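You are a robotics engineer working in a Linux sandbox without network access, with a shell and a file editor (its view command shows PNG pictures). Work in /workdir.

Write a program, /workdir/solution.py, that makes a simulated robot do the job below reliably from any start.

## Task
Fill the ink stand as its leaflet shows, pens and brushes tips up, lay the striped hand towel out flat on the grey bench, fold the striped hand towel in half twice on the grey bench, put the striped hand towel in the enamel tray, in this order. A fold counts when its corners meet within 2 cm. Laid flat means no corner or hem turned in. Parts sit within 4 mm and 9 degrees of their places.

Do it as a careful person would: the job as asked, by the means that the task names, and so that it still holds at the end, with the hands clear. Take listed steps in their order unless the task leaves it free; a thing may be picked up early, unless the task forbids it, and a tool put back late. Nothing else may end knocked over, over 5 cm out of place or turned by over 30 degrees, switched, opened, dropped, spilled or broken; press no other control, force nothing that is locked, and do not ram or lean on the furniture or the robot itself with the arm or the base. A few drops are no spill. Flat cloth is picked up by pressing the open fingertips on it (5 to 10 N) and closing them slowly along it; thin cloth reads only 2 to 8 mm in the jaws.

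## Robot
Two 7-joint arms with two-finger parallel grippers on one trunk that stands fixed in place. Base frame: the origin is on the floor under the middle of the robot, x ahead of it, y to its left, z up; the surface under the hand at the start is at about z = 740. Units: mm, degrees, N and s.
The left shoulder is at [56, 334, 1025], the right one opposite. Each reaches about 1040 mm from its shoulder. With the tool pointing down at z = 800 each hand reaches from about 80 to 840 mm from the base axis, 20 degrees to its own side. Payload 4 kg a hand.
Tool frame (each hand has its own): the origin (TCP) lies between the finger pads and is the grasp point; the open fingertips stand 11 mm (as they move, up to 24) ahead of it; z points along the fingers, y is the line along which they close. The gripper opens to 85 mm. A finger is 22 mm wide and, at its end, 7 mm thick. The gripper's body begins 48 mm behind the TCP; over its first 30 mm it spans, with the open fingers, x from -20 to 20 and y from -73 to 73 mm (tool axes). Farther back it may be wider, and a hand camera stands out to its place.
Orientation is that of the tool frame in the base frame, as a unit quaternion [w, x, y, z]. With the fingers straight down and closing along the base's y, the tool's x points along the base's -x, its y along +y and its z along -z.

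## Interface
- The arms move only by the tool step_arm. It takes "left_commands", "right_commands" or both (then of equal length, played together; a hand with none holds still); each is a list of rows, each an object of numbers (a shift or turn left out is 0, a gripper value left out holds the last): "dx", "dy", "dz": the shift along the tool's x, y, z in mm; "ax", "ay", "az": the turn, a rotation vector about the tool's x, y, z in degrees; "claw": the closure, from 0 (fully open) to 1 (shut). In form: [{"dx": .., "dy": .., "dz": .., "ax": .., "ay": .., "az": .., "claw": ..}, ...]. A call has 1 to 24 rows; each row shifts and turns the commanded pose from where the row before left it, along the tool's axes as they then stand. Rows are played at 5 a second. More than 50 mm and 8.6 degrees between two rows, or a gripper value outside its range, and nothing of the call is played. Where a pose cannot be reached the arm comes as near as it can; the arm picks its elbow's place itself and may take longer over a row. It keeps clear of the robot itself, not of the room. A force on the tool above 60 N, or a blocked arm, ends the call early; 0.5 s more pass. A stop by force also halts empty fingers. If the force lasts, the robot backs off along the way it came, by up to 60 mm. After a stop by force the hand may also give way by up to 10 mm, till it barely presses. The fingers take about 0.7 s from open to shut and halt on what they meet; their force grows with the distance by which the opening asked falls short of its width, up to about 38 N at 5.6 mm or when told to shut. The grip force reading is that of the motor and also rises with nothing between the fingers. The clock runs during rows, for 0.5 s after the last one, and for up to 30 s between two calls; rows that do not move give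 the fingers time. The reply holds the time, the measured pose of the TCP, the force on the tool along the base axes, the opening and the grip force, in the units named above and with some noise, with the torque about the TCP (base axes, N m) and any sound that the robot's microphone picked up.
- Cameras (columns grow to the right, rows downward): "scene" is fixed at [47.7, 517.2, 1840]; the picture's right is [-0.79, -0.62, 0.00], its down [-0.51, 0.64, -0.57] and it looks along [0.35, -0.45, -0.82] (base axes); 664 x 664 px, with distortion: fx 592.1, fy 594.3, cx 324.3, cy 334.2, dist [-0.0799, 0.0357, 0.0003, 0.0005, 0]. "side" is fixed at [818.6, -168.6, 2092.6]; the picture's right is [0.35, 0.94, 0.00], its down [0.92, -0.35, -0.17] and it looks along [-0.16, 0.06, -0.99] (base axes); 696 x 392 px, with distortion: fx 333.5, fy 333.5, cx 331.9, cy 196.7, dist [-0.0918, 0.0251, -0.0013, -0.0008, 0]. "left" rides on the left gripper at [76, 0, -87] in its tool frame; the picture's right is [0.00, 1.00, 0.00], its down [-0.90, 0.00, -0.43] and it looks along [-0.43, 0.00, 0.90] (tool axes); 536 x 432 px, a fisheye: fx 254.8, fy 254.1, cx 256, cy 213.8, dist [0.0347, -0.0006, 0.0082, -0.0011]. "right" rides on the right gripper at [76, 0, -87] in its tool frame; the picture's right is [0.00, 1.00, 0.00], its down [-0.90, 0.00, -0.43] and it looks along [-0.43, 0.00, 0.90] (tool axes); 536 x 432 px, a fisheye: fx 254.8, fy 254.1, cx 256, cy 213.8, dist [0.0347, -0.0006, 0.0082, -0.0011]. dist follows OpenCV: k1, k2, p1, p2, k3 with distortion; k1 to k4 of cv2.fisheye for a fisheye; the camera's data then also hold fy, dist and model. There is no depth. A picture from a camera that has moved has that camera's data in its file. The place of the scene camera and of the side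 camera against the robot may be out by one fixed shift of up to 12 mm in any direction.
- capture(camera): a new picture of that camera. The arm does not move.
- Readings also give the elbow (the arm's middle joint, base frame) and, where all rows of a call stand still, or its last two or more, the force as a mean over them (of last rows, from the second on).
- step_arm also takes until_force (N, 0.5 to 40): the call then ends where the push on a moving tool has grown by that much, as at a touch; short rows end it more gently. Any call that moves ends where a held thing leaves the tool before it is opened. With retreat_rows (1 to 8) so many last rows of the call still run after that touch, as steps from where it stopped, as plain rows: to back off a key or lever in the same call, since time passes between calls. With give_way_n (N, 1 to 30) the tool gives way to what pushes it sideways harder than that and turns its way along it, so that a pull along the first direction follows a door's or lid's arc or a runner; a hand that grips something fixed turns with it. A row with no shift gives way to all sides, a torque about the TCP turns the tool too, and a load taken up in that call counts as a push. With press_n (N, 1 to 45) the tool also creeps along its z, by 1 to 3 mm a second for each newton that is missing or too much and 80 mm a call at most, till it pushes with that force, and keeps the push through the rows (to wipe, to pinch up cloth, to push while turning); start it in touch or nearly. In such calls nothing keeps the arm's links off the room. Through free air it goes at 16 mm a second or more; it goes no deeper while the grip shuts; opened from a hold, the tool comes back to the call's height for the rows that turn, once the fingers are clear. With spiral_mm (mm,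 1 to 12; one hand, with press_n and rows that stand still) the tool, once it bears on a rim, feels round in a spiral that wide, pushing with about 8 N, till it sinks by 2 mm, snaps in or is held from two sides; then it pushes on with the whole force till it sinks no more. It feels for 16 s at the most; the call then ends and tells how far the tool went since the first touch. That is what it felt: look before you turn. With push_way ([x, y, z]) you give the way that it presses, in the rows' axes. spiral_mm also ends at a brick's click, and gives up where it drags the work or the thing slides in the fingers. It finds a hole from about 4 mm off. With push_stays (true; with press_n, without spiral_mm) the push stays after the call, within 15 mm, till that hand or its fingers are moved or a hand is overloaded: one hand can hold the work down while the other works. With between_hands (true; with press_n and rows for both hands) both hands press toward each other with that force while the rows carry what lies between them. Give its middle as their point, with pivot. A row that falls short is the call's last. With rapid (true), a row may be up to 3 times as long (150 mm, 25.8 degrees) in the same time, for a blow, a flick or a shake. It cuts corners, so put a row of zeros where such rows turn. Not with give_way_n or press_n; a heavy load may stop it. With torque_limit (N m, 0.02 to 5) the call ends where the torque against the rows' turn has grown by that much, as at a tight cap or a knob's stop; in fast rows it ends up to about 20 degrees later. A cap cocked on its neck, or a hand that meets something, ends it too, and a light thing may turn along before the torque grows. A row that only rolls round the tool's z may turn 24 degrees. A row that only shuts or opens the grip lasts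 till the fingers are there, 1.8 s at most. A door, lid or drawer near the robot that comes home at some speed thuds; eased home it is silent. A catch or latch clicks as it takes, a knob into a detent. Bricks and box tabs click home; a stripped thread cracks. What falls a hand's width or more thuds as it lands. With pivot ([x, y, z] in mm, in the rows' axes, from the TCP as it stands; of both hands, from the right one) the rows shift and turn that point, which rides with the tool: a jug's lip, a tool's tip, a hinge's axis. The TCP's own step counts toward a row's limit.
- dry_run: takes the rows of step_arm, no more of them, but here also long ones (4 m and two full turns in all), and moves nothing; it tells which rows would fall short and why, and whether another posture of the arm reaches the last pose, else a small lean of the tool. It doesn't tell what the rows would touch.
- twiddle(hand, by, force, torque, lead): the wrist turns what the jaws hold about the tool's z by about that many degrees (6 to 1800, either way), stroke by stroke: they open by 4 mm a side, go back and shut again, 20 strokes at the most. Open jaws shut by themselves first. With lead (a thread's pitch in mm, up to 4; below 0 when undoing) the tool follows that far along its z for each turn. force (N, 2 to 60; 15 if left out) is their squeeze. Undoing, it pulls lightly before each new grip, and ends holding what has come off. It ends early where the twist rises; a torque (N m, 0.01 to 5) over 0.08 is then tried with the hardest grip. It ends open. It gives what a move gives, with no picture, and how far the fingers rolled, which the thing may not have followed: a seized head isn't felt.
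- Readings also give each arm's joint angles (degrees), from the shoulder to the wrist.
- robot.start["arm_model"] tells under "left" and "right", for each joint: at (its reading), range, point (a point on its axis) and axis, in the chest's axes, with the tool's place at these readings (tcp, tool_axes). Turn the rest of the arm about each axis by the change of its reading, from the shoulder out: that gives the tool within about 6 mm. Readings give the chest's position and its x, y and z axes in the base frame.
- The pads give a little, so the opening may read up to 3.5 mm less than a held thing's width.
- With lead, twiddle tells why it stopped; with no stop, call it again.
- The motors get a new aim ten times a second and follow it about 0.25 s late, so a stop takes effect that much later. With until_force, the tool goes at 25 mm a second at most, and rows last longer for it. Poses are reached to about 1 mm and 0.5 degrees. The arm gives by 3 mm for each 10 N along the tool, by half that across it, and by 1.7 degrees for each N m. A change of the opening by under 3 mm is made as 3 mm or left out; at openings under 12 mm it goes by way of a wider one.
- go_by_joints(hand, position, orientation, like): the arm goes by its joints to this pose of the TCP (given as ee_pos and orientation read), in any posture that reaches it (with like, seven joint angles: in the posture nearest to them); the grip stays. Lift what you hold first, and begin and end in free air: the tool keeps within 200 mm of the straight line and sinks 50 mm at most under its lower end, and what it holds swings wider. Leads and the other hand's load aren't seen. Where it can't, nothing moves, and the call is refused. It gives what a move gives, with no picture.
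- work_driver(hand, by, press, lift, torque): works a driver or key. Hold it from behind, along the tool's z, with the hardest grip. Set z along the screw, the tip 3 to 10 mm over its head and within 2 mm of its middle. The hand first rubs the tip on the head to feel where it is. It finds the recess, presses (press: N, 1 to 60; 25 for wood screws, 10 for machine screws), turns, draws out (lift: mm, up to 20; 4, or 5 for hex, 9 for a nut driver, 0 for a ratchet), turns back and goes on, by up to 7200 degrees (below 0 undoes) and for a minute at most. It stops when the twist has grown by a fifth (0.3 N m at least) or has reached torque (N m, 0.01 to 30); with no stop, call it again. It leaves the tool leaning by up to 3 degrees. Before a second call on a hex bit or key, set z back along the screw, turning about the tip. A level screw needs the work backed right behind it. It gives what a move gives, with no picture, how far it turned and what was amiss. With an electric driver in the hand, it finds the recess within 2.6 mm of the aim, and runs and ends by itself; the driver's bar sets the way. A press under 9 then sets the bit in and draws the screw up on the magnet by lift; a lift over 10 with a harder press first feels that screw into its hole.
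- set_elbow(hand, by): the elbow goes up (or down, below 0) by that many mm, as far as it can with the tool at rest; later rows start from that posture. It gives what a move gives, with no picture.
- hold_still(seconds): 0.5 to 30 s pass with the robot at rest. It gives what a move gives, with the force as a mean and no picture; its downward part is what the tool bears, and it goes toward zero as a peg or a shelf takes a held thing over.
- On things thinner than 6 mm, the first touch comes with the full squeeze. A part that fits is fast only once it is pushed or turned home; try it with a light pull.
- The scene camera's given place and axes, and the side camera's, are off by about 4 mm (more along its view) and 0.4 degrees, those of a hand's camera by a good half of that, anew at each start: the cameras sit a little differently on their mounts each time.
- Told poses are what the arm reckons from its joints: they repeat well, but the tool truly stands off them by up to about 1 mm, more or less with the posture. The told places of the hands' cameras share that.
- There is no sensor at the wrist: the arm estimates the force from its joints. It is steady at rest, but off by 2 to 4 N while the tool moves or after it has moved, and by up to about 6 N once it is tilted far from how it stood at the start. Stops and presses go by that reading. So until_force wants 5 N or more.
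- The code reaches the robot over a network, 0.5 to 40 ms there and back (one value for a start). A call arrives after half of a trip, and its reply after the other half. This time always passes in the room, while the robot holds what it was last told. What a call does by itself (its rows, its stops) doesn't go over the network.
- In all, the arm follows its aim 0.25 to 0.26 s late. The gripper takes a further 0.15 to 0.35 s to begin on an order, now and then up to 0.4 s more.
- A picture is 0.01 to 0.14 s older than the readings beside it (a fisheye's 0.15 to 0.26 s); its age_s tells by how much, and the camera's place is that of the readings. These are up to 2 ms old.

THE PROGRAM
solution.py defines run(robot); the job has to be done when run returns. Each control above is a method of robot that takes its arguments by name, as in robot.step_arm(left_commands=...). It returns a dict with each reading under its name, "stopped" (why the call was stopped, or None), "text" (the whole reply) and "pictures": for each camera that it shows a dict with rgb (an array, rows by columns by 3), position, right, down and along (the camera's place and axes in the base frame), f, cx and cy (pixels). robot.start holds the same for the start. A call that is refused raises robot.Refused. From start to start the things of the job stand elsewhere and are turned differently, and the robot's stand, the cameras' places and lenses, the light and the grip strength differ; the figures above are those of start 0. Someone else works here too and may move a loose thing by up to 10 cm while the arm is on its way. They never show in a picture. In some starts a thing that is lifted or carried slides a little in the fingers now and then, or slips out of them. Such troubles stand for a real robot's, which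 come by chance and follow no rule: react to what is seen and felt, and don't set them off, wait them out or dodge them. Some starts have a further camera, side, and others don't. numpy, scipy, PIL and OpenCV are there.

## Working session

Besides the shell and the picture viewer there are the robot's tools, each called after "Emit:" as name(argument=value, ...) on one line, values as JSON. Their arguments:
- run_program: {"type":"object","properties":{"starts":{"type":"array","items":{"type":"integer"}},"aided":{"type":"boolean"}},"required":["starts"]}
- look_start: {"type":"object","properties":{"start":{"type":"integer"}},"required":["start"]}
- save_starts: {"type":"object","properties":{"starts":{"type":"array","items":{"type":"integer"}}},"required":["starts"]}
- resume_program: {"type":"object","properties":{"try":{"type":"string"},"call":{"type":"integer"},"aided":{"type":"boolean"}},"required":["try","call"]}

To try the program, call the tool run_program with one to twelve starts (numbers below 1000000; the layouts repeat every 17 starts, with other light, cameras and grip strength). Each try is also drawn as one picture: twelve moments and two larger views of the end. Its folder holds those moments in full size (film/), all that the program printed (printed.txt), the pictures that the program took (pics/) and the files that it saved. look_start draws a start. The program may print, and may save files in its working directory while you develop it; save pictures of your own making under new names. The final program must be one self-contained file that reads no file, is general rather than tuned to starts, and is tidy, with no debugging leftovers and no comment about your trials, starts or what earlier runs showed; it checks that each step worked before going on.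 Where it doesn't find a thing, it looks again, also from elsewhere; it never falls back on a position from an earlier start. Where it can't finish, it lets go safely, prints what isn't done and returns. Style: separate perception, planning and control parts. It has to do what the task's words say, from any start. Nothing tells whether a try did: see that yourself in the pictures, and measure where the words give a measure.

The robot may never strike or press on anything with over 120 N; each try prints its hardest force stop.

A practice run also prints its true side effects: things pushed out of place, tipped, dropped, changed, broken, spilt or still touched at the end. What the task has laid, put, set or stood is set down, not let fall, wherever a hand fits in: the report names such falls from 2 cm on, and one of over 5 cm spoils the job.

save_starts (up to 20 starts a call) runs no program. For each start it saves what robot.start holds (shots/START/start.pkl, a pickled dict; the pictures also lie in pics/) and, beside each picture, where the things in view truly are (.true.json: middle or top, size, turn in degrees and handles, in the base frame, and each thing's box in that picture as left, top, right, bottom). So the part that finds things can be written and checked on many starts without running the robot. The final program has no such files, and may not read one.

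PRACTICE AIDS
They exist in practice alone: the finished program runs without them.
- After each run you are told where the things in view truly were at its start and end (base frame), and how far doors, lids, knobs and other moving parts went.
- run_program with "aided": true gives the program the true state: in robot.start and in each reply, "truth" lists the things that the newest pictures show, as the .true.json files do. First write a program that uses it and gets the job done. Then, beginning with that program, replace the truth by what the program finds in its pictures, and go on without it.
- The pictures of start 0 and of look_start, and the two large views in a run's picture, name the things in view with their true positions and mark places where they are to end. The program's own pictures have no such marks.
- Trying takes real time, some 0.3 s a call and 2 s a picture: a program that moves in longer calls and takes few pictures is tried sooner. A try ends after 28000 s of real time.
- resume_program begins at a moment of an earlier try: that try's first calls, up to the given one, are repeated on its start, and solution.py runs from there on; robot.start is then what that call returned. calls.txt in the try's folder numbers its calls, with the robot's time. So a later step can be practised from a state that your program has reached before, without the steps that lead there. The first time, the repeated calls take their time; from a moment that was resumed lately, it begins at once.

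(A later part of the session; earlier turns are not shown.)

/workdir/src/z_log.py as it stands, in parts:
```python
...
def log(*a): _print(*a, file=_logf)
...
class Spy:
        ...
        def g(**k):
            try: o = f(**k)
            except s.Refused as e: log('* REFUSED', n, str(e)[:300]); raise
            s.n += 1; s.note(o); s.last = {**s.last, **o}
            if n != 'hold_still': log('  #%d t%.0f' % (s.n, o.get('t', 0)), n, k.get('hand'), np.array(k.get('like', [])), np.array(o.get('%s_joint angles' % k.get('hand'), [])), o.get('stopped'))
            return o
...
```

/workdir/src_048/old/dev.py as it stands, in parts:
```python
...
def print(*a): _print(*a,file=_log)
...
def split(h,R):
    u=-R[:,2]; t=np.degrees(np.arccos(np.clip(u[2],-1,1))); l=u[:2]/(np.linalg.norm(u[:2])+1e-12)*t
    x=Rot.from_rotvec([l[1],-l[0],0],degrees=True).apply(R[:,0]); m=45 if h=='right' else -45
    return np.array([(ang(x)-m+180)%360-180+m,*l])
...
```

Emit:
resume_program(try="049_start59", call=362, aided=true)

```text
start 59: the program ran to its end; ended at 670 s after 25 calls; force stops 0; side effects: studio towel is still touched; picture: runs/050_start59/film.png
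truly, at the start (base frame, mm): ink stand middle [688.0, -97.0, 753.0], turned -109.0 degrees; black ink bottle middle [626.0, 167.0, 776.0], turned 43.0 degrees; red ink bottle middle [747.0, 168.0, 767.0], turned 107.0 degrees; blue ink bottle middle [570.0, 14.0, 767.0], turned -106.0 degrees; rinsing pot middle [509.0, 58.0, 766.0], turned -49.0 degrees; green dip pen middle [450.0, 214.0, 764.0], turned 0.0 degrees; orange dip pen middle [364.0, 214.0, 764.0], turned 0.0 degrees; purple ink brush middle [493.0, 214.0, 764.0], turned 0.0 degrees; yellow ink brush middle [407.0, 214.0, 764.0], turned 0.0 degrees; striped hand towel middle [506.0, -53.0, 758.0], its own corners [[443.0, -141.0, 742.0], [441.0, 3.0, 741.0], [492.0, -75.0, 795.0], [589.0, -147.0, 741.0]], 29% lying open; grey bench top [686.0, -116.0, 740.0], turned -90.0 degrees; towel tray top [464.0, -421.0, 744.0], turned -87.0 degrees; pen board middle [496.0, 214.0, 749.0], turned -90.0 degrees; ink stand leaflet middle [891.0, -104.0, 873.0], turned -93.0 degrees; enamel tray middle [464.0, -421.0, 752.0], turned -87.0 degrees
truly, at the end (base frame, mm): ink stand middle [688.0, -99.0, 753.0], turned -110.0 degrees; black ink bottle middle [700.0, -15.0, 773.0], turned -20.0 degrees; red ink bottle middle [681.0, -65.0, 773.0], turned -20.0 degrees; blue ink bottle middle [664.0, -116.0, 773.0], turned 160.0 degrees; rinsing pot middle [644.0, -169.0, 772.0], turned -113.0 degrees; green dip pen middle [745.0, -31.0, 821.0], turned 99.0 degrees; orange dip pen middle [727.0, -81.0, 821.0], turned 130.0 degrees; purple ink brush middle [709.0, -132.0, 821.0], turned 70.0 degrees; yellow ink brush middle [690.0, -184.0, 821.0], turned 102.0 degrees; striped hand towel middle [404.0, -106.0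, 756.0], its own corners [[321.0, -12.0, 744.0], [318.0, -14.0, 742.0], [320.0, -204.0, 742.0], [322.0, -196.0, 745.0]], 39% lying open; grey bench top [686.0, -116.0, 740.0], turned -90.0 degrees; towel tray top [464.0, -421.0, 744.0], turned -87.0 degrees; enamel tray middle [464.0, -421.0, 752.0], turned -87.0 degrees; pen board middle [496.0, 214.0, 749.0], turned -90.0 degrees; ink stand leaflet middle [891.0, -104.0, 873.0], turned -93.0 degrees
```

```bash
cd /workdir; grep -a '^\*' runs/$(ls -t runs | head -1)/log.txt | cut -c1-190
```

```text
* {}
* strain left 3.65 -3.32 [ 57.43  35.99  -6.88  92.19  13.53  49.6  -71.47]
* down dy [-1  0  0  0] dx [0 0 0 0] gather 03: 1 12: 0 w 50.7 50.4 g 2 1 z 24.2 top 8.0 cz [5 3 2 5]
* close 32 dy [-11 -10   8   9] dx [-2 -1  2  2] gather 03: 20 12: 18 w 31.9 31.2 g 2 1 z 26.6 top 18.0 cz [5 3 2 4]
* close 14 dy [-21 -20  17  18] dx [-3 -3  1  1] gather 03: 39 12: 37 w 14.1 14.1 g 2 3 z 27.5 top 21.0 cz [4 2 2 4]
* close 3.3 dy [-17 -16  12  15] dx [-1  0  4  4] gather 03: 32 12: 28 w 12.7 5.5 g 0 8 z 27.2 top 21.0 cz [4 2 2 4]
* up12 dy [-18 -16  16  19] dx [-3 -2 -1 -1] gather 03: 37 12: 32 w 3.6 5.5 g 1 7 z 33.2 top 26.0 cz [4 3 2 4]
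* up dy [-36 -35  31  34] dx [-1  0  3  2] gather 03: 70 12: 66 w 3.6 5.5 g 0 8 z 73.0 top 64.0 cz [4 2 2 5]
```

```bash
cd /workdir && cat > var.txt <<'EOF'
[dict(fold=1,stages=[[44,38,32,26,20,14,3.3]]),
 dict(fold=1,stages=[[44,38,32,26,20,14],[0,0,0]]),
 dict(fold=1,op=76,near=18,stages=[[70,63,56,49,42,35,28,21,14],[0,0,0]])]
EOF
cat > lr.sh <<'EOF'
#!/bin/bash
# last N resumed runs
cd /workdir; for r in $(ls runs | tail -${1:-1}); do echo "== $r"; grep -a '^\*' runs/$r/log.txt | grep -av '^\* strain' | cut -c3-${W:-190}; done; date
EOF
chmod +x lr.sh
```

```text
(no output)
```

Emit:
resume_program(try="049_start59", call=362, aided=true)

```text
start 59: the program ran to its end; ended at 664 s after 15 calls; force stops 0; side effects: none; picture: runs/051_start59/film.png
truly, at the start (base frame, mm): ink stand middle [688.0, -97.0, 753.0], turned -109.0 degrees; black ink bottle middle [626.0, 167.0, 776.0], turned 43.0 degrees; red ink bottle middle [747.0, 168.0, 767.0], turned 107.0 degrees; blue ink bottle middle [570.0, 14.0, 767.0], turned -106.0 degrees; rinsing pot middle [509.0, 58.0, 766.0], turned -49.0 degrees; green dip pen middle [450.0, 214.0, 764.0], turned 0.0 degrees; orange dip pen middle [364.0, 214.0, 764.0], turned 0.0 degrees; purple ink brush middle [493.0, 214.0, 764.0], turned 0.0 degrees; yellow ink brush middle [407.0, 214.0, 764.0], turned 0.0 degrees; striped hand towel middle [506.0, -53.0, 758.0], its own corners [[443.0, -141.0, 742.0], [441.0, 3.0, 741.0], [492.0, -75.0, 795.0], [589.0, -147.0, 741.0]], 29% lying open; grey bench top [686.0, -116.0, 740.0], turned -90.0 degrees; towel tray top [464.0, -421.0, 744.0], turned -87.0 degrees; pen board middle [496.0, 214.0, 749.0], turned -90.0 degrees; ink stand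 leaflet middle [891.0, -104.0, 873.0], turned -93.0 degrees; enamel tray middle [464.0, -421.0, 752.0], turned -87.0 degrees
truly, at the end (base frame, mm): ink stand middle [688.0, -99.0, 753.0], turned -110.0 degrees; black ink bottle middle [700.0, -15.0, 773.0], turned -20.0 degrees; red ink bottle middle [681.0, -65.0, 773.0], turned -20.0 degrees; blue ink bottle middle [664.0, -116.0, 773.0], turned 160.0 degrees; rinsing pot middle [644.0, -169.0, 772.0], turned -113.0 degrees; green dip pen middle [745.0, -31.0, 821.0], turned 99.0 degrees; orange dip pen middle [727.0, -81.0, 821.0], turned 130.0 degrees; purple ink brush middle [709.0, -132.0, 821.0], turned 70.0 degrees; yellow ink brush middle [690.0, -184.0, 821.0], turned 102.0 degrees; striped hand towel middle [380.0, -106.0, 744.0], its own corners [[325.0, -21.0, 741.0], [320.0, -20.0, 742.0], [317.0, -22.0, 745.0], [322.0, -24.0, 749.0]], 28% lying open; towel tray top [464.0, -421.0, 744.0], turned -87.0 degrees; enamel tray middle [464.0, -421.0, 752.0], turned -87.0 degrees; pen board middle [496.0, 214.0, 749.0], turned -90.0 degrees; ink stand leaflet middle [891.0, -104.0, 873.0], turned -93.0 degrees
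```

```bash
cd /workdir && ./lr.sh 1
```

```text
== 051_start59
{'fold': 1, 'stages': [[44, 38, 32, 26, 20, 14, 3.3]]}
down dy [-3 -2  0  1] dx [-1 -1  0  0] gather 03: 4 12: 2 w 50.7 50.4 g 2 1 z 23.9 top 9.0 cz [5 3 2 5]
close 3.3 dy [-21 -18  16  17] dx [-4 -2  3  3] gather 03: 38 12: 34 w 5.5 5.5 g 8 10 z 27.4 top 21.0 cz [4 3 2 4]
up12 dy [-19 -15  17  18] dx [-3 -1 -2 -1] gather 03: 37 12: 32 w 5.1 5.5 g 8 10 z 33.2 top 26.0 cz [4 3 2 4]
hangs dy [-46 -42 214 206] dx [ -64  -60  -72 -100] gather 03: 252 12: 256 w 5.1 5.5 g 7 9 z 175.8 top 171.0 cz [44 42 39 53]
hangs w5.5 tip [ -45 -174  156] [-38 -22  44] [-38 -20  42] [-51 -21  39] [-76 -24  53] meet [39 13  2 28 13 39] top 171 0.08
laid w5.5 tip [ 134 -175   17] [ 29 -21   1] [ 23 -19   2] [ 20 -21   5] [ 26 -23   9] meet [8 4 6 7 9 8] top 29 0.26
end w22.4 tip [ 162 -175   92] [ 29 -21   1] [ 24 -20   2] [ 21 -22   5] [ 26 -24   9] meet [9 4 5 6 9 8] top 13 0.28
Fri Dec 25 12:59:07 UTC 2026
```

```bash
cd /workdir && cat > k13.py <<'EOF'
import re,glob
for d in sorted(glob.glob('runs/04[69]_start*'))+['runs/050_start59','runs/051_start59']:
    T={int(l.split()[0]):float(l.split()[1]) for l in open(d+'/calls.txt') if l[0].isdigit()}
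    L=open(d+'/log.txt',errors='ignore').read().split('\n')
    rows={}
    for l in L:
        m=re.match(r"\s+#(\d+) t(\d+) ([LR]) (\d+) \[(.*?)\] w([\d.]+) g(\d+)(.*)",l)
        if m: rows.setdefault(int(m[1]),{})[m[3]]=(int(m[4]),float(m[6]),int(m[7]),m[5],m[8])
    for n,r in rows.items():
        for h,x in r.items():
            p=rows.get(n-1,{}).get(h)
            if p and "'press_n': 9.0" in x[4] and "'press_n': 9.0" in p[4] and p[1]>47 and x[1]<20 and n in T:
                q=rows.get(n+1,{}).get(h)
                print(d[5:],n,h,'rows',x[0],'dur %.1f'%(T[n]-T[n-1]),'from',p[1],'w',x[1],'g',x[2],'-> w',q[1],'g',q[2],'z',x[3].split()[-1])
EOF
python3 k13.py; cat runs/050_start59/calls.txt | tail -9
```

```text
046_start17 525 L rows 7 dur 3.5 from 50.7 w 5.1 g 10 -> w 5.1 g 10 z 767.1
046_start17 525 R rows 7 dur 3.5 from 50.4 w 4.0 g 27 -> w 4.8 g 9 z 767.
046_start17 541 R rows 11 dur 5.1 from 78.5 w 8.4 g 3 -> w 8.0 g 2 z 767.9
046_start17 550 R rows 11 dur 5.5 from 78.8 w 8.4 g 4 -> w 8.0 g 3 z 768.
046_start17 559 R rows 11 dur 4.1 from 78.1 w 9.1 g 16 -> w 6.8 g 8 z 768.2
046_start24 430 L rows 7 dur 4.6 from 50.8 w 10.0 g 16 -> w 5.6 g 5 z 767.1
046_start24 430 R rows 7 dur 4.6 from 50.8 w 2.8 g 9 -> w 2.8 g 9 z 766.5
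046_start24 440 L rows 7 dur 4.7 from 50.4 w 6.0 g 13 -> w 3.2 g 3 z 767.4
046_start24 440 R rows 7 dur 4.7 from 50.4 w 5.6 g 6 -> w 5.6 g 5 z 766.9
046_start24 450 L rows 7 dur 3.5 from 50.0 w 5.6 g 5 -> w 4.8 g 4 z 767.1
046_start24 450 R rows 7 dur 3.5 from 51.2 w 5.6 g 4 -> w 5.2 g 4 z 766.5
049_start51 404 L rows 7 dur 4.9 from 50.8 w 4.3 g 9 -> w 2.9 g 3 z 766.8
049_start51 404 R rows 7 dur 4.9 from 50.8 w 4.0 g 27 -> w 4.9 g 10 z 767.1
049_start51 413 L rows 7 dur 4.1 from 50.8 w 4.9 g 10 -> w 4.9 g 10 z 767.1
049_start51 430 R rows 12 dur 5.7 from 78.5 w 8.5 g 18 -> w 5.9 g 10 z 768.1
049_start51 439 R rows 12 dur 3.7 from 78.8 w 9.2 g 27 -> w 8.5 g 17 z 767.6
049_start53 534 L rows 7 dur 4.6 from 50.7 w 2.8 g 4 -> w 2.8 g 4 z 767.3
049_start53 534 R rows 7 dur 4.6 from 50.1 w 3.1 g 2 -> w 3.1 g 1 z 766.8
049_start53 544 L rows 7 dur 4.7 from 50.4 w 4.5 g 5 -> w 3.1 g 2 z 767.5
049_start53 544 R rows 7 dur 4.7 from 50.1 w 4.8 g 10 -> w 4.5 g 9 z 766.5
049_start53 553 L rows 7 dur 2.3 from 50.7 w 10.9 g 30 -> w 10.4 g 30 z 767.8
049_start55 463 L rows 7 dur 2.9 from 50.8 w 3.2 g 3 -> w 2.8 g 2 z 767.1
049_start55 463 R rows 7 dur 2.9 from 50.8 w 4.0 g 4 -> w 3.5 g 3 z 766.7
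049_start55 473 L rows 7 dur 5.7 from 50.8 w 5.5 g 12 -> w 2.8 g 19 z 768.6
049_start55 473 R rows 7 dur 5.7 from 48.5 w 5.2 g 11 -> w 4.8 g 10 z 766.9
049_start55 482 L rows 7 dur 2.9 from 50.8 w 11.5 g 26 -> w 11.2 g 26 z 767.
049_start59 369 L rows 7 dur 4.3 from 50.7 w 4.0 g 5 -> w 3.2 g 2 z 766.9
049_start59 369 R rows 7 dur 4.3 from 50.4 w 5.1 g 10 -> w 5.1 g 10 z 766.8
049_start59 378 L rows 7 dur 2.7 from 50.4 w 3.6 g 24 -> w 3.6 g 24 z 767.6
049_start59 387 L rows 7 dur 3.5 from 50.7 w 5.1 g 5 -> w 4.8 g 3 z 767.2
049_start65 425 L rows 7 dur 3.8 from 50.3 w 3.7 g 3 -> w 3.3 g 1 z 766.9
049_start65 425 R rows 7 dur 3.8 from 50.3 w 3.3 g 3 -> w 3.3 g 3 z 766.4
049_start65 435 L rows 7 dur 4.4 from 51.1 w 10.0 g 14 -> w 3.7 g 1 z 767.3
049_start65 435 R rows 7 dur 4.4 from 50.7 w 3.0 g 10 -> w 3.0 g 11 z 766.4
049_start65 445 L rows 7 dur 5.3 from 50.7 w 6.3 g 16 -> w 3.0 g 9 z 767.8
049_start65 445 R rows 7 dur 5.3 from 50.7 w 4.4 g 4 -> w 4.4 g 3 z 766.5
049_start65 454 L rows 7 dur 2.1 from 50.3 w 11.5 g 16 -> w 11.1 g 16 z 767.9
051_start59 9 L rows 7 dur 0.8 from 50.7 w 5.5 g 8 -> w 5.1 g 8 z 767.4
051_start59 9 R rows 7 dur 0.8 from 50.4 w 5.5 g 10 -> w 5.5 g 10 z 766.4
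379 659.5 s step_arm
380 661.1 s step_arm
381 663.4 s step_arm
382 665.4 s step_arm
383 667.5 s step_arm
384 668.3 s step_arm
385 669.4 s step_arm
386 670.4 s hold_still
387 670.4 s capture
```

```bash
cd /workdir && ls shots/2/pics runs/049_start53/film; python3 - <<'EOF'
from PIL import Image
import glob
a=Image.open('shots/2/pics/000_scene.png').convert('RGB'); f=glob.glob('shots/*/pics/000_side.png'); print(f)
b=Image.open([x for x in f if '/2/' in x or '/3/' in x or '/1/' in x][0]).convert('RGB'); c=Image.open('runs/049_start53/film/10_867s.png').convert('RGB'); print(c.size)
W=Image.new('RGB',(664+700,900)); W.paste(a,(0,0)); W.paste(b,(664,0)); W.paste(c.resize((660,int(660*c.size[1]/c.size[0]))),(664,395)); W.save('v/a.png')
EOF
```

```text
runs/049_start53/film:
00_0s.png
01_42s.png
02_81s.png
03_118s.png
04_168s.png
05_236s.png
06_324s.png
07_454s.png
08_631s.png
09_738s.png
10_867s.png
11_1003s.png

shots/2/pics:
000_left.json
000_left.png
000_left.true.json
000_right.json
000_right.png
000_right.true.json
000_scene.json
000_scene.png
000_scene.true.json
000_side.json
000_side.png
000_side.true.json
['shots/3/pics/000_side.png', 'shots/8/pics/000_side.png', 'shots/5/pics/000_side.png', 'shots/9/pics/000_side.png', 'shots/2/pics/000_side.png', 'shots/11/pics/000_side.png', 'shots/13/pics/000_side.png', 'shots/6/pics/000_side.png', 'shots/14/pics/000_side.png', 'shots/7/pics/000_side.png', 'shots/0/pics/000_side.png', 'shots/10/pics/000_side.png', 'shots/15/pics/000_side.png', 'shots/12/pics/000_side.png', 'shots/16/pics/000_side.png', 'shots/4/pics/000_side.png', 'shots/1/pics/000_side.png']
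(640, 400)
```

View /workdir/v/a.png

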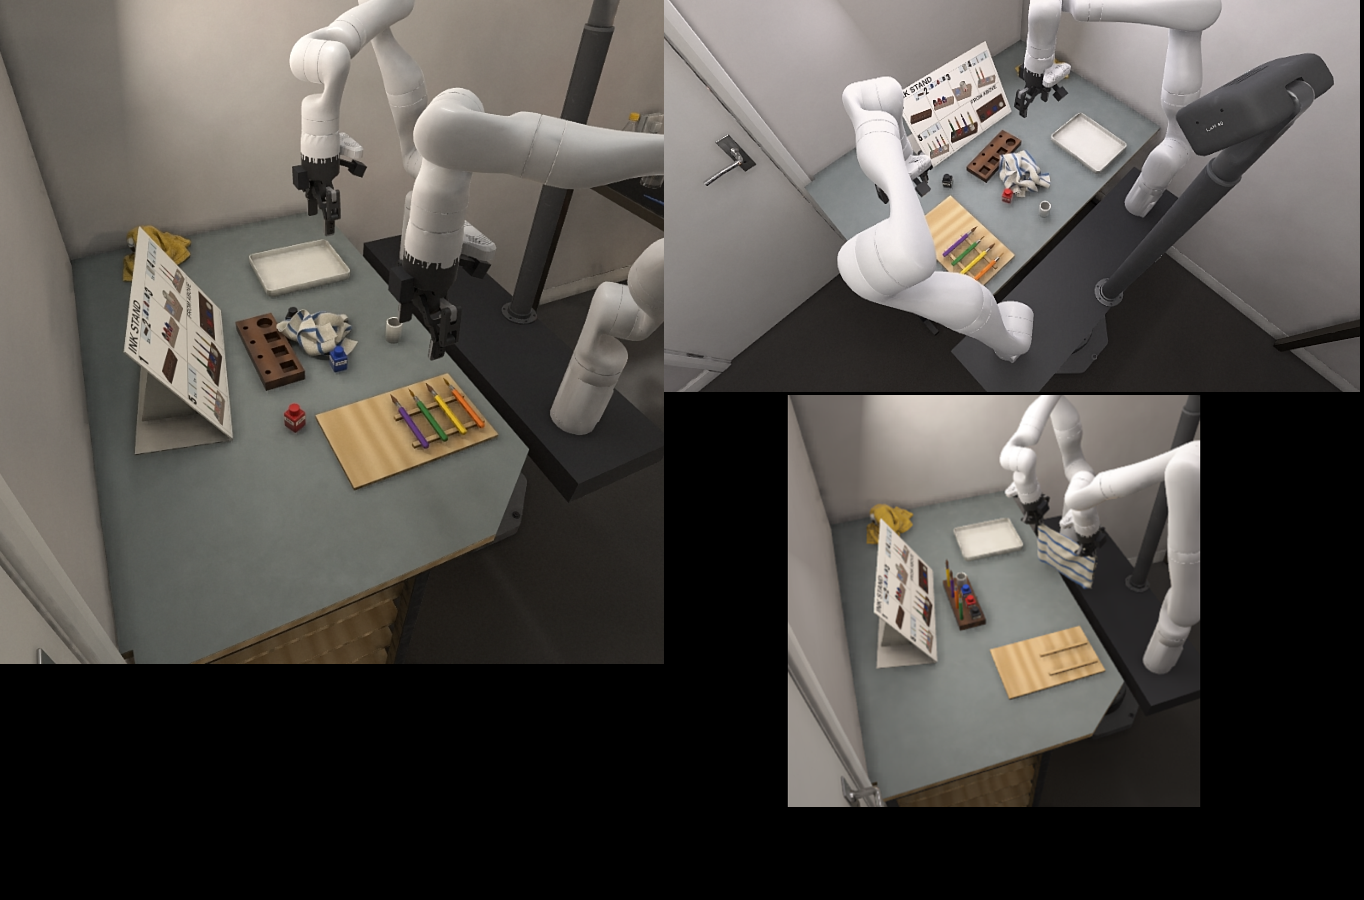

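```bash
cd /workdir && cat > var.txt <<'EOF'
[dict(fold=1,op=76,near=15,stages=[[70,63,56,49,42,35,28,21,14],[0,0,0],[0]*10]),
 dict(fold=1,op=62,near=15,stages=[[56,49,42,35,28,21,14],[0,0,0],[0]*10])]
EOF
```

```text
(no output)
```

Emit:
resume_program(try="049_start59", call=362, aided=true)

```text
start 59: the program ran to its end; ended at 669 s after 17 calls; force stops 0; side effects: none; picture: runs/052_start59/film.png
truly, at the start (base frame, mm): ink stand middle [688.0, -97.0, 753.0], turned -109.0 degrees; black ink bottle middle [626.0, 167.0, 776.0], turned 43.0 degrees; red ink bottle middle [747.0, 168.0, 767.0], turned 107.0 degrees; blue ink bottle middle [570.0, 14.0, 767.0], turned -106.0 degrees; rinsing pot middle [509.0, 58.0, 766.0], turned -49.0 degrees; green dip pen middle [450.0, 214.0, 764.0], turned 0.0 degrees; orange dip pen middle [364.0, 214.0, 764.0], turned 0.0 degrees; purple ink brush middle [493.0, 214.0, 764.0], turned 0.0 degrees; yellow ink brush middle [407.0, 214.0, 764.0], turned 0.0 degrees; striped hand towel middle [506.0, -53.0, 758.0], its own corners [[443.0, -141.0, 742.0], [441.0, 3.0, 741.0], [492.0, -75.0, 795.0], [589.0, -147.0, 741.0]], 29% lying open; grey bench top [686.0, -116.0, 740.0], turned -90.0 degrees; towel tray top [464.0, -421.0, 744.0], turned -87.0 degrees; pen board middle [496.0, 214.0, 749.0], turned -90.0 degrees; ink stand leaflet middle [891.0, -104.0, 873.0], turned -93.0 degrees; enamel tray middle [464.0, -421.0, 752.0], turned -87.0 degrees
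truly, at the end (base frame, mm): ink stand middle [688.0, -99.0, 753.0], turned -110.0 degrees; black ink bottle middle [700.0, -15.0, 773.0], turned -20.0 degrees; red ink bottle middle [681.0, -65.0, 773.0], turned -20.0 degrees; blue ink bottle middle [664.0, -116.0, 773.0], turned 160.0 degrees; rinsing pot middle [644.0, -169.0, 772.0], turned -113.0 degrees; green dip pen middle [745.0, -31.0, 821.0], turned 99.0 degrees; orange dip pen middle [727.0, -81.0, 821.0], turned 130.0 degrees; purple ink brush middle [709.0, -132.0, 821.0], turned 70.0 degrees; yellow ink brush middle [690.0, -184.0, 821.0], turned 102.0 degrees; striped hand towel middle [395.0, -104.0, 744.0], its own corners [[343.0, -18.0, 741.0], [341.0, -20.0, 742.0], [317.0, -28.0, 743.0], [336.0, -23.0, 749.0]], 27% lying open; towel tray top [464.0, -421.0, 744.0], turned -87.0 degrees; enamel tray middle [464.0, -421.0, 752.0], turned -87.0 degrees; pen board middle [496.0, 214.0, 749.0], turned -90.0 degrees; ink stand leaflet middle [891.0, -104.0, 873.0], turned -93.0 degrees
```

```bash
cd /workdir && ./lr.sh 1; tail -22 runs/$(ls runs | tail -1)/calls.txt | tr '\n' ' '
```

```text
== 052_start59
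{'fold': 1, 'op': 76, 'near': 15, 'stages': [[70, 63, 56, 49, 42, 35, 28, 21, 14], [0, 0, 0], [0, 0, 0, 0, 0, 0, 0, 0, 0, 0]]}
down dy [-1  0  0  0] dx [0 0 0 1] gather 03: 1 12: 0 w 78.1 76.8 g 4 2 z 17.2 top 9.0 cz [4 3 2 5]
close 14 dy [-34 -34  27  29] dx [-3 -2  4  3] gather 03: 63 12: 61 w 14.1 13.1 g 2 1 z 27.7 top 34.0 cz [4 2 2 4]
close 0 dy [-36 -36  27  33] dx [-2 -1  6  4] gather 03: 69 12: 63 w 4.0 4.0 g 33 33 z 27.6 top 34.0 cz [4 3 2 5]
close 0 dy [-36 -36  27  33] dx [-2 -1  6  4] gather 03: 69 12: 63 w 4.0 4.0 g 33 33 z 27.6 top 34.0 cz [4 3 2 5]
up12 dy [-34 -34  26  33] dx [-1 -1  3  0] gather 03: 67 12: 60 w 4.0 4.0 g 33 33 z 34.4 top 41.0 cz [4 3 2 6]
hangs dy [-45 -46 208 209] dx [-63 -67 -79 -96] gather 03: 254 12: 254 w 3.6 4.0 g 33 33 z 175.0 top 182.0 cz [59 60 39 68]
hangs w4.0 tip [ -45 -173  156] [-37 -21  59] [-45 -24  60] [-58 -27  39] [-72 -21  68] meet [36 24  8 32 29 28] top 182 0.09
laid w4.0 tip [ 134 -174   16] [ 47 -18   1] [ 45 -19   2] [ 21 -28   4] [ 40 -22   9] meet [11 25  2 20 28  9] top 40 0.25
end w22.0 tip [ 162 -174   91] [ 47 -18   1] [ 45 -20   2] [ 21 -28   3] [ 40 -23   9] meet [11 25  3 20 27  9] top 18 0.27
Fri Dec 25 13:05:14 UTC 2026
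358 619.4 s step_arm 359 623.4 s step_arm 360 626.9 s step_arm 361 627.9 s hold_still 362 627.9 s capture 363 629.1 s hold_still 364 629.8 s step_arm 365 631.6 s step_arm 366 636.3 s go_by_joints 367 639.8 s go_by_joints 368 641.0 s step_arm 369 644.0 s step_arm 370 645.5 s step_arm 371 649.8 s step_arm 372 651.9 s step_arm 373 654.5 s step_arm 374 655.2 s step_arm 375 660.5 s step_arm 376 661.4 s step_arm 377 665.5 s step_arm 378 666.9 s step_arm 379 668.6 s step_arm 
```

```bash
cd /workdir && cat > var.txt <<'EOF'
[dict(fold=1,op=52,near=17,stages=[[46,40,33,26,19,12,0,0]]),
 dict(fold=1,op=60,near=17,stages=[[54,47,40,33,26,19,12,0,0]])]
EOF
```

```text
(no output)
```

Emit:
resume_program(try="049_start59", call=362, aided=true)

```text
start 59: the program ran to its end; ended at 669 s after 15 calls; force stops 0; side effects: none; picture: runs/053_start59/film.png
truly, at the start (base frame, mm): ink stand middle [688.0, -97.0, 753.0], turned -109.0 degrees; black ink bottle middle [626.0, 167.0, 776.0], turned 43.0 degrees; red ink bottle middle [747.0, 168.0, 767.0], turned 107.0 degrees; blue ink bottle middle [570.0, 14.0, 767.0], turned -106.0 degrees; rinsing pot middle [509.0, 58.0, 766.0], turned -49.0 degrees; green dip pen middle [450.0, 214.0, 764.0], turned 0.0 degrees; orange dip pen middle [364.0, 214.0, 764.0], turned 0.0 degrees; purple ink brush middle [493.0, 214.0, 764.0], turned 0.0 degrees; yellow ink brush middle [407.0, 214.0, 764.0], turned 0.0 degrees; striped hand towel middle [506.0, -53.0, 758.0], its own corners [[443.0, -141.0, 742.0], [441.0, 3.0, 741.0], [492.0, -75.0, 795.0], [589.0, -147.0, 741.0]], 29% lying open; grey bench top [686.0, -116.0, 740.0], turned -90.0 degrees; towel tray top [464.0, -421.0, 744.0], turned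 -87.0 degrees; pen board middle [496.0, 214.0, 749.0], turned -90.0 degrees; ink stand leaflet middle [891.0, -104.0, 873.0], turned -93.0 degrees; enamel tray middle [464.0, -421.0, 752.0], turned -87.0 degrees
truly, at the end (base frame, mm): ink stand middle [688.0, -99.0, 753.0], turned -110.0 degrees; black ink bottle middle [700.0, -15.0, 773.0], turned -20.0 degrees; red ink bottle middle [681.0, -65.0, 773.0], turned -20.0 degrees; blue ink bottle middle [664.0, -116.0, 773.0], turned 160.0 degrees; rinsing pot middle [644.0, -169.0, 772.0], turned -113.0 degrees; green dip pen middle [745.0, -31.0, 821.0], turned 99.0 degrees; orange dip pen middle [727.0, -81.0, 821.0], turned 130.0 degrees; purple ink brush middle [709.0, -132.0, 821.0], turned 70.0 degrees; yellow ink brush middle [690.0, -184.0, 821.0], turned 102.0 degrees; striped hand towel middle [367.0, -126.0, 746.0], its own corners [[326.0, -24.0, 741.0], [282.0, -131.0, 704.0], [255.0, -144.0, 726.0], [327.0, -22.0, 747.0]], 33% lying open; grey bench top [686.0, -116.0, 740.0], turned -90.0 degrees; towel tray top [464.0, -421.0, 744.0], turned -87.0 degrees; enamel tray middle [464.0, -421.0, 752.0], turned -87.0 degrees; pen board middle [496.0, 214.0, 749.0], turned -90.0 degrees; ink stand leaflet middle [891.0, -104.0, 873.0], turned -93.0 degrees
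```

Emit:
resume_program(try="049_start59", call=362, aided=true)

```text
start 59: the program ran to its end; ended at 670 s after 15 calls; force stops 0; side effects: none; picture: runs/054_start59/film.png
truly, at the start (base frame, mm): ink stand middle [688.0, -97.0, 753.0], turned -109.0 degrees; black ink bottle middle [626.0, 167.0, 776.0], turned 43.0 degrees; red ink bottle middle [747.0, 168.0, 767.0], turned 107.0 degrees; blue ink bottle middle [570.0, 14.0, 767.0], turned -106.0 degrees; rinsing pot middle [509.0, 58.0, 766.0], turned -49.0 degrees; green dip pen middle [450.0, 214.0, 764.0], turned 0.0 degrees; orange dip pen middle [364.0, 214.0, 764.0], turned 0.0 degrees; purple ink brush middle [493.0, 214.0, 764.0], turned 0.0 degrees; yellow ink brush middle [407.0, 214.0, 764.0], turned 0.0 degrees; striped hand towel middle [506.0, -53.0, 758.0], its own corners [[443.0, -141.0, 742.0], [441.0, 3.0, 741.0], [492.0, -75.0, 795.0], [589.0, -147.0, 741.0]], 29% lying open; grey bench top [686.0, -116.0, 740.0], turned -90.0 degrees; towel tray top [464.0, -421.0, 744.0], turned -87.0 degrees; pen board middle [496.0, 214.0, 749.0], turned -90.0 degrees; ink stand leaflet middle [891.0, -104.0, 873.0], turned -93.0 degrees; enamel tray middle [464.0, -421.0, 752.0], turned -87.0 degrees
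truly, at the end (base frame, mm): ink stand middle [688.0, -99.0, 753.0], turned -110.0 degrees; black ink bottle middle [700.0, -15.0, 773.0], turned -20.0 degrees; red ink bottle middle [681.0, -65.0, 773.0], turned -20.0 degrees; blue ink bottle middle [664.0, -116.0, 773.0], turned 160.0 degrees; rinsing pot middle [644.0, -169.0, 772.0], turned -113.0 degrees; green dip pen middle [745.0, -31.0, 821.0], turned 99.0 degrees; orange dip pen middle [727.0, -81.0, 821.0], turned 130.0 degrees; purple ink brush middle [709.0, -132.0, 821.0], turned 70.0 degrees; yellow ink brush middle [690.0, -184.0, 821.0], turned 102.0 degrees; striped hand towel middle [388.0, -102.0, 746.0], its own corners [[339.0, -21.0, 741.0], [322.0, -27.0, 741.0], [320.0, -17.0, 743.0], [339.0, -11.0, 748.0]], 27% lying open; grey bench top [686.0, -116.0, 740.0], turned -90.0 degrees; towel tray top [464.0, -421.0, 744.0], turned -87.0 degrees; enamel tray middle [464.0, -421.0, 752.0], turned -87.0 degrees; pen board middle [496.0, 214.0, 749.0], turned -90.0 degrees; ink stand leaflet middle [891.0, -104.0, 873.0], turned -93.0 degrees
```

```bash
cd /workdir && ./lr.sh 2
```

```text
== 053_start59
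{'fold': 1, 'op': 52, 'near': 17, 'stages': [[46, 40, 33, 26, 19, 12, 0, 0]]}
down dy [-2 -1  0  0] dx [0 0 0 1] gather 03: 2 12: 1 w 53.2 52.8 g 2 2 z 23.3 top 8.0 cz [5 3 2 5]
close 0 dy [-36 -24  15  18] dx [-10  -5   3   2] gather 03: 54 12: 39 w 4.8 4.0 g 8 33 z 27.6 top 23.0 cz [4 6 2 4]
up12 dy [-39 -23  16  19] dx [-16  -6   0   0] gather 03: 58 12: 39 w 2.5 4.0 g 33 33 z 32.3 top 28.0 cz [ 5 10  2  4]
hangs dy [ -48 -144  102  206] dx [ -74  -22  -62 -101] gather 03: 254 12: 246 w 2.5 4.0 g 33 32 z 175.3 top 172.0 cz [ 47   1 -23  56]
hangs w4.0 tip [ -44 -172  157] [-48 -24  47] [   0 -122    1] [ -41 -133  -23] [-77 -24  56] meet [ 30  48 118 139 129 136] top 172 0.13
laid w4.0 tip [ 133 -173   17] [ 30 -23   1] [ -14 -130  -38] [ -42 -143  -15] [ 31 -22   7] meet [  6  38 122 143 140 125] top 30 0.31
end w22.0 tip [ 161 -172   92] [ 30 -24   1] [ -14 -131  -36] [ -41 -144  -14] [ 31 -22   7] meet [  6  37 121 143 140 125] top 26 0.33
== 054_start59
{'fold': 1, 'op': 60, 'near': 17, 'stages': [[54, 47, 40, 33, 26, 19, 12, 0, 0]]}
down dy [-1 -1 -1  0] dx [0 0 1 1] gather 03: 1 12: 0 w 61.6 60.8 g 3 2 z 21.8 top 8.0 cz [5 3 2 5]
close 0 dy [-34 -32  24  30] dx [-3 -1  3  2] gather 03: 64 12: 56 w 4.4 4.0 g 32 7 z 27.7 top 28.0 cz [4 3 1 4]
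up12 dy [-34 -28  25  33] dx [-3  2 -2 -5] gather 03: 67 12: 53 w 4.4 4.0 g 33 6 z 33.5 top 33.0 cz [4 3 2 5]
hangs dy [-44 -48 218 219] dx [-73 -62 -75 -98] gather 03: 263 12: 266 w 4.0 3.6 g 34 5 z 175.5 top 173.0 cz [57 44 41 71]
hangs w3.6 tip [ -45 -171  156] [-47 -20  57] [-40 -26  44] [-54 -17  41] [-74 -11  71] meet [31 16 15 36 17 45] top 173 0.09
laid w3.6 tip [ 134 -172   15] [ 43 -20   1] [ 26 -27   1] [ 24 -17   3] [ 43 -11   9] meet [12 10 18 20 19 24] top 30 0.25
end w21.7 tip [ 162 -173   91] [ 43 -21   1] [ 26 -27   1] [ 24 -17   3] [ 43 -11   8] meet [12 10 18 20 19 24] top 26 0.27
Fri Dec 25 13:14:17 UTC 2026
```

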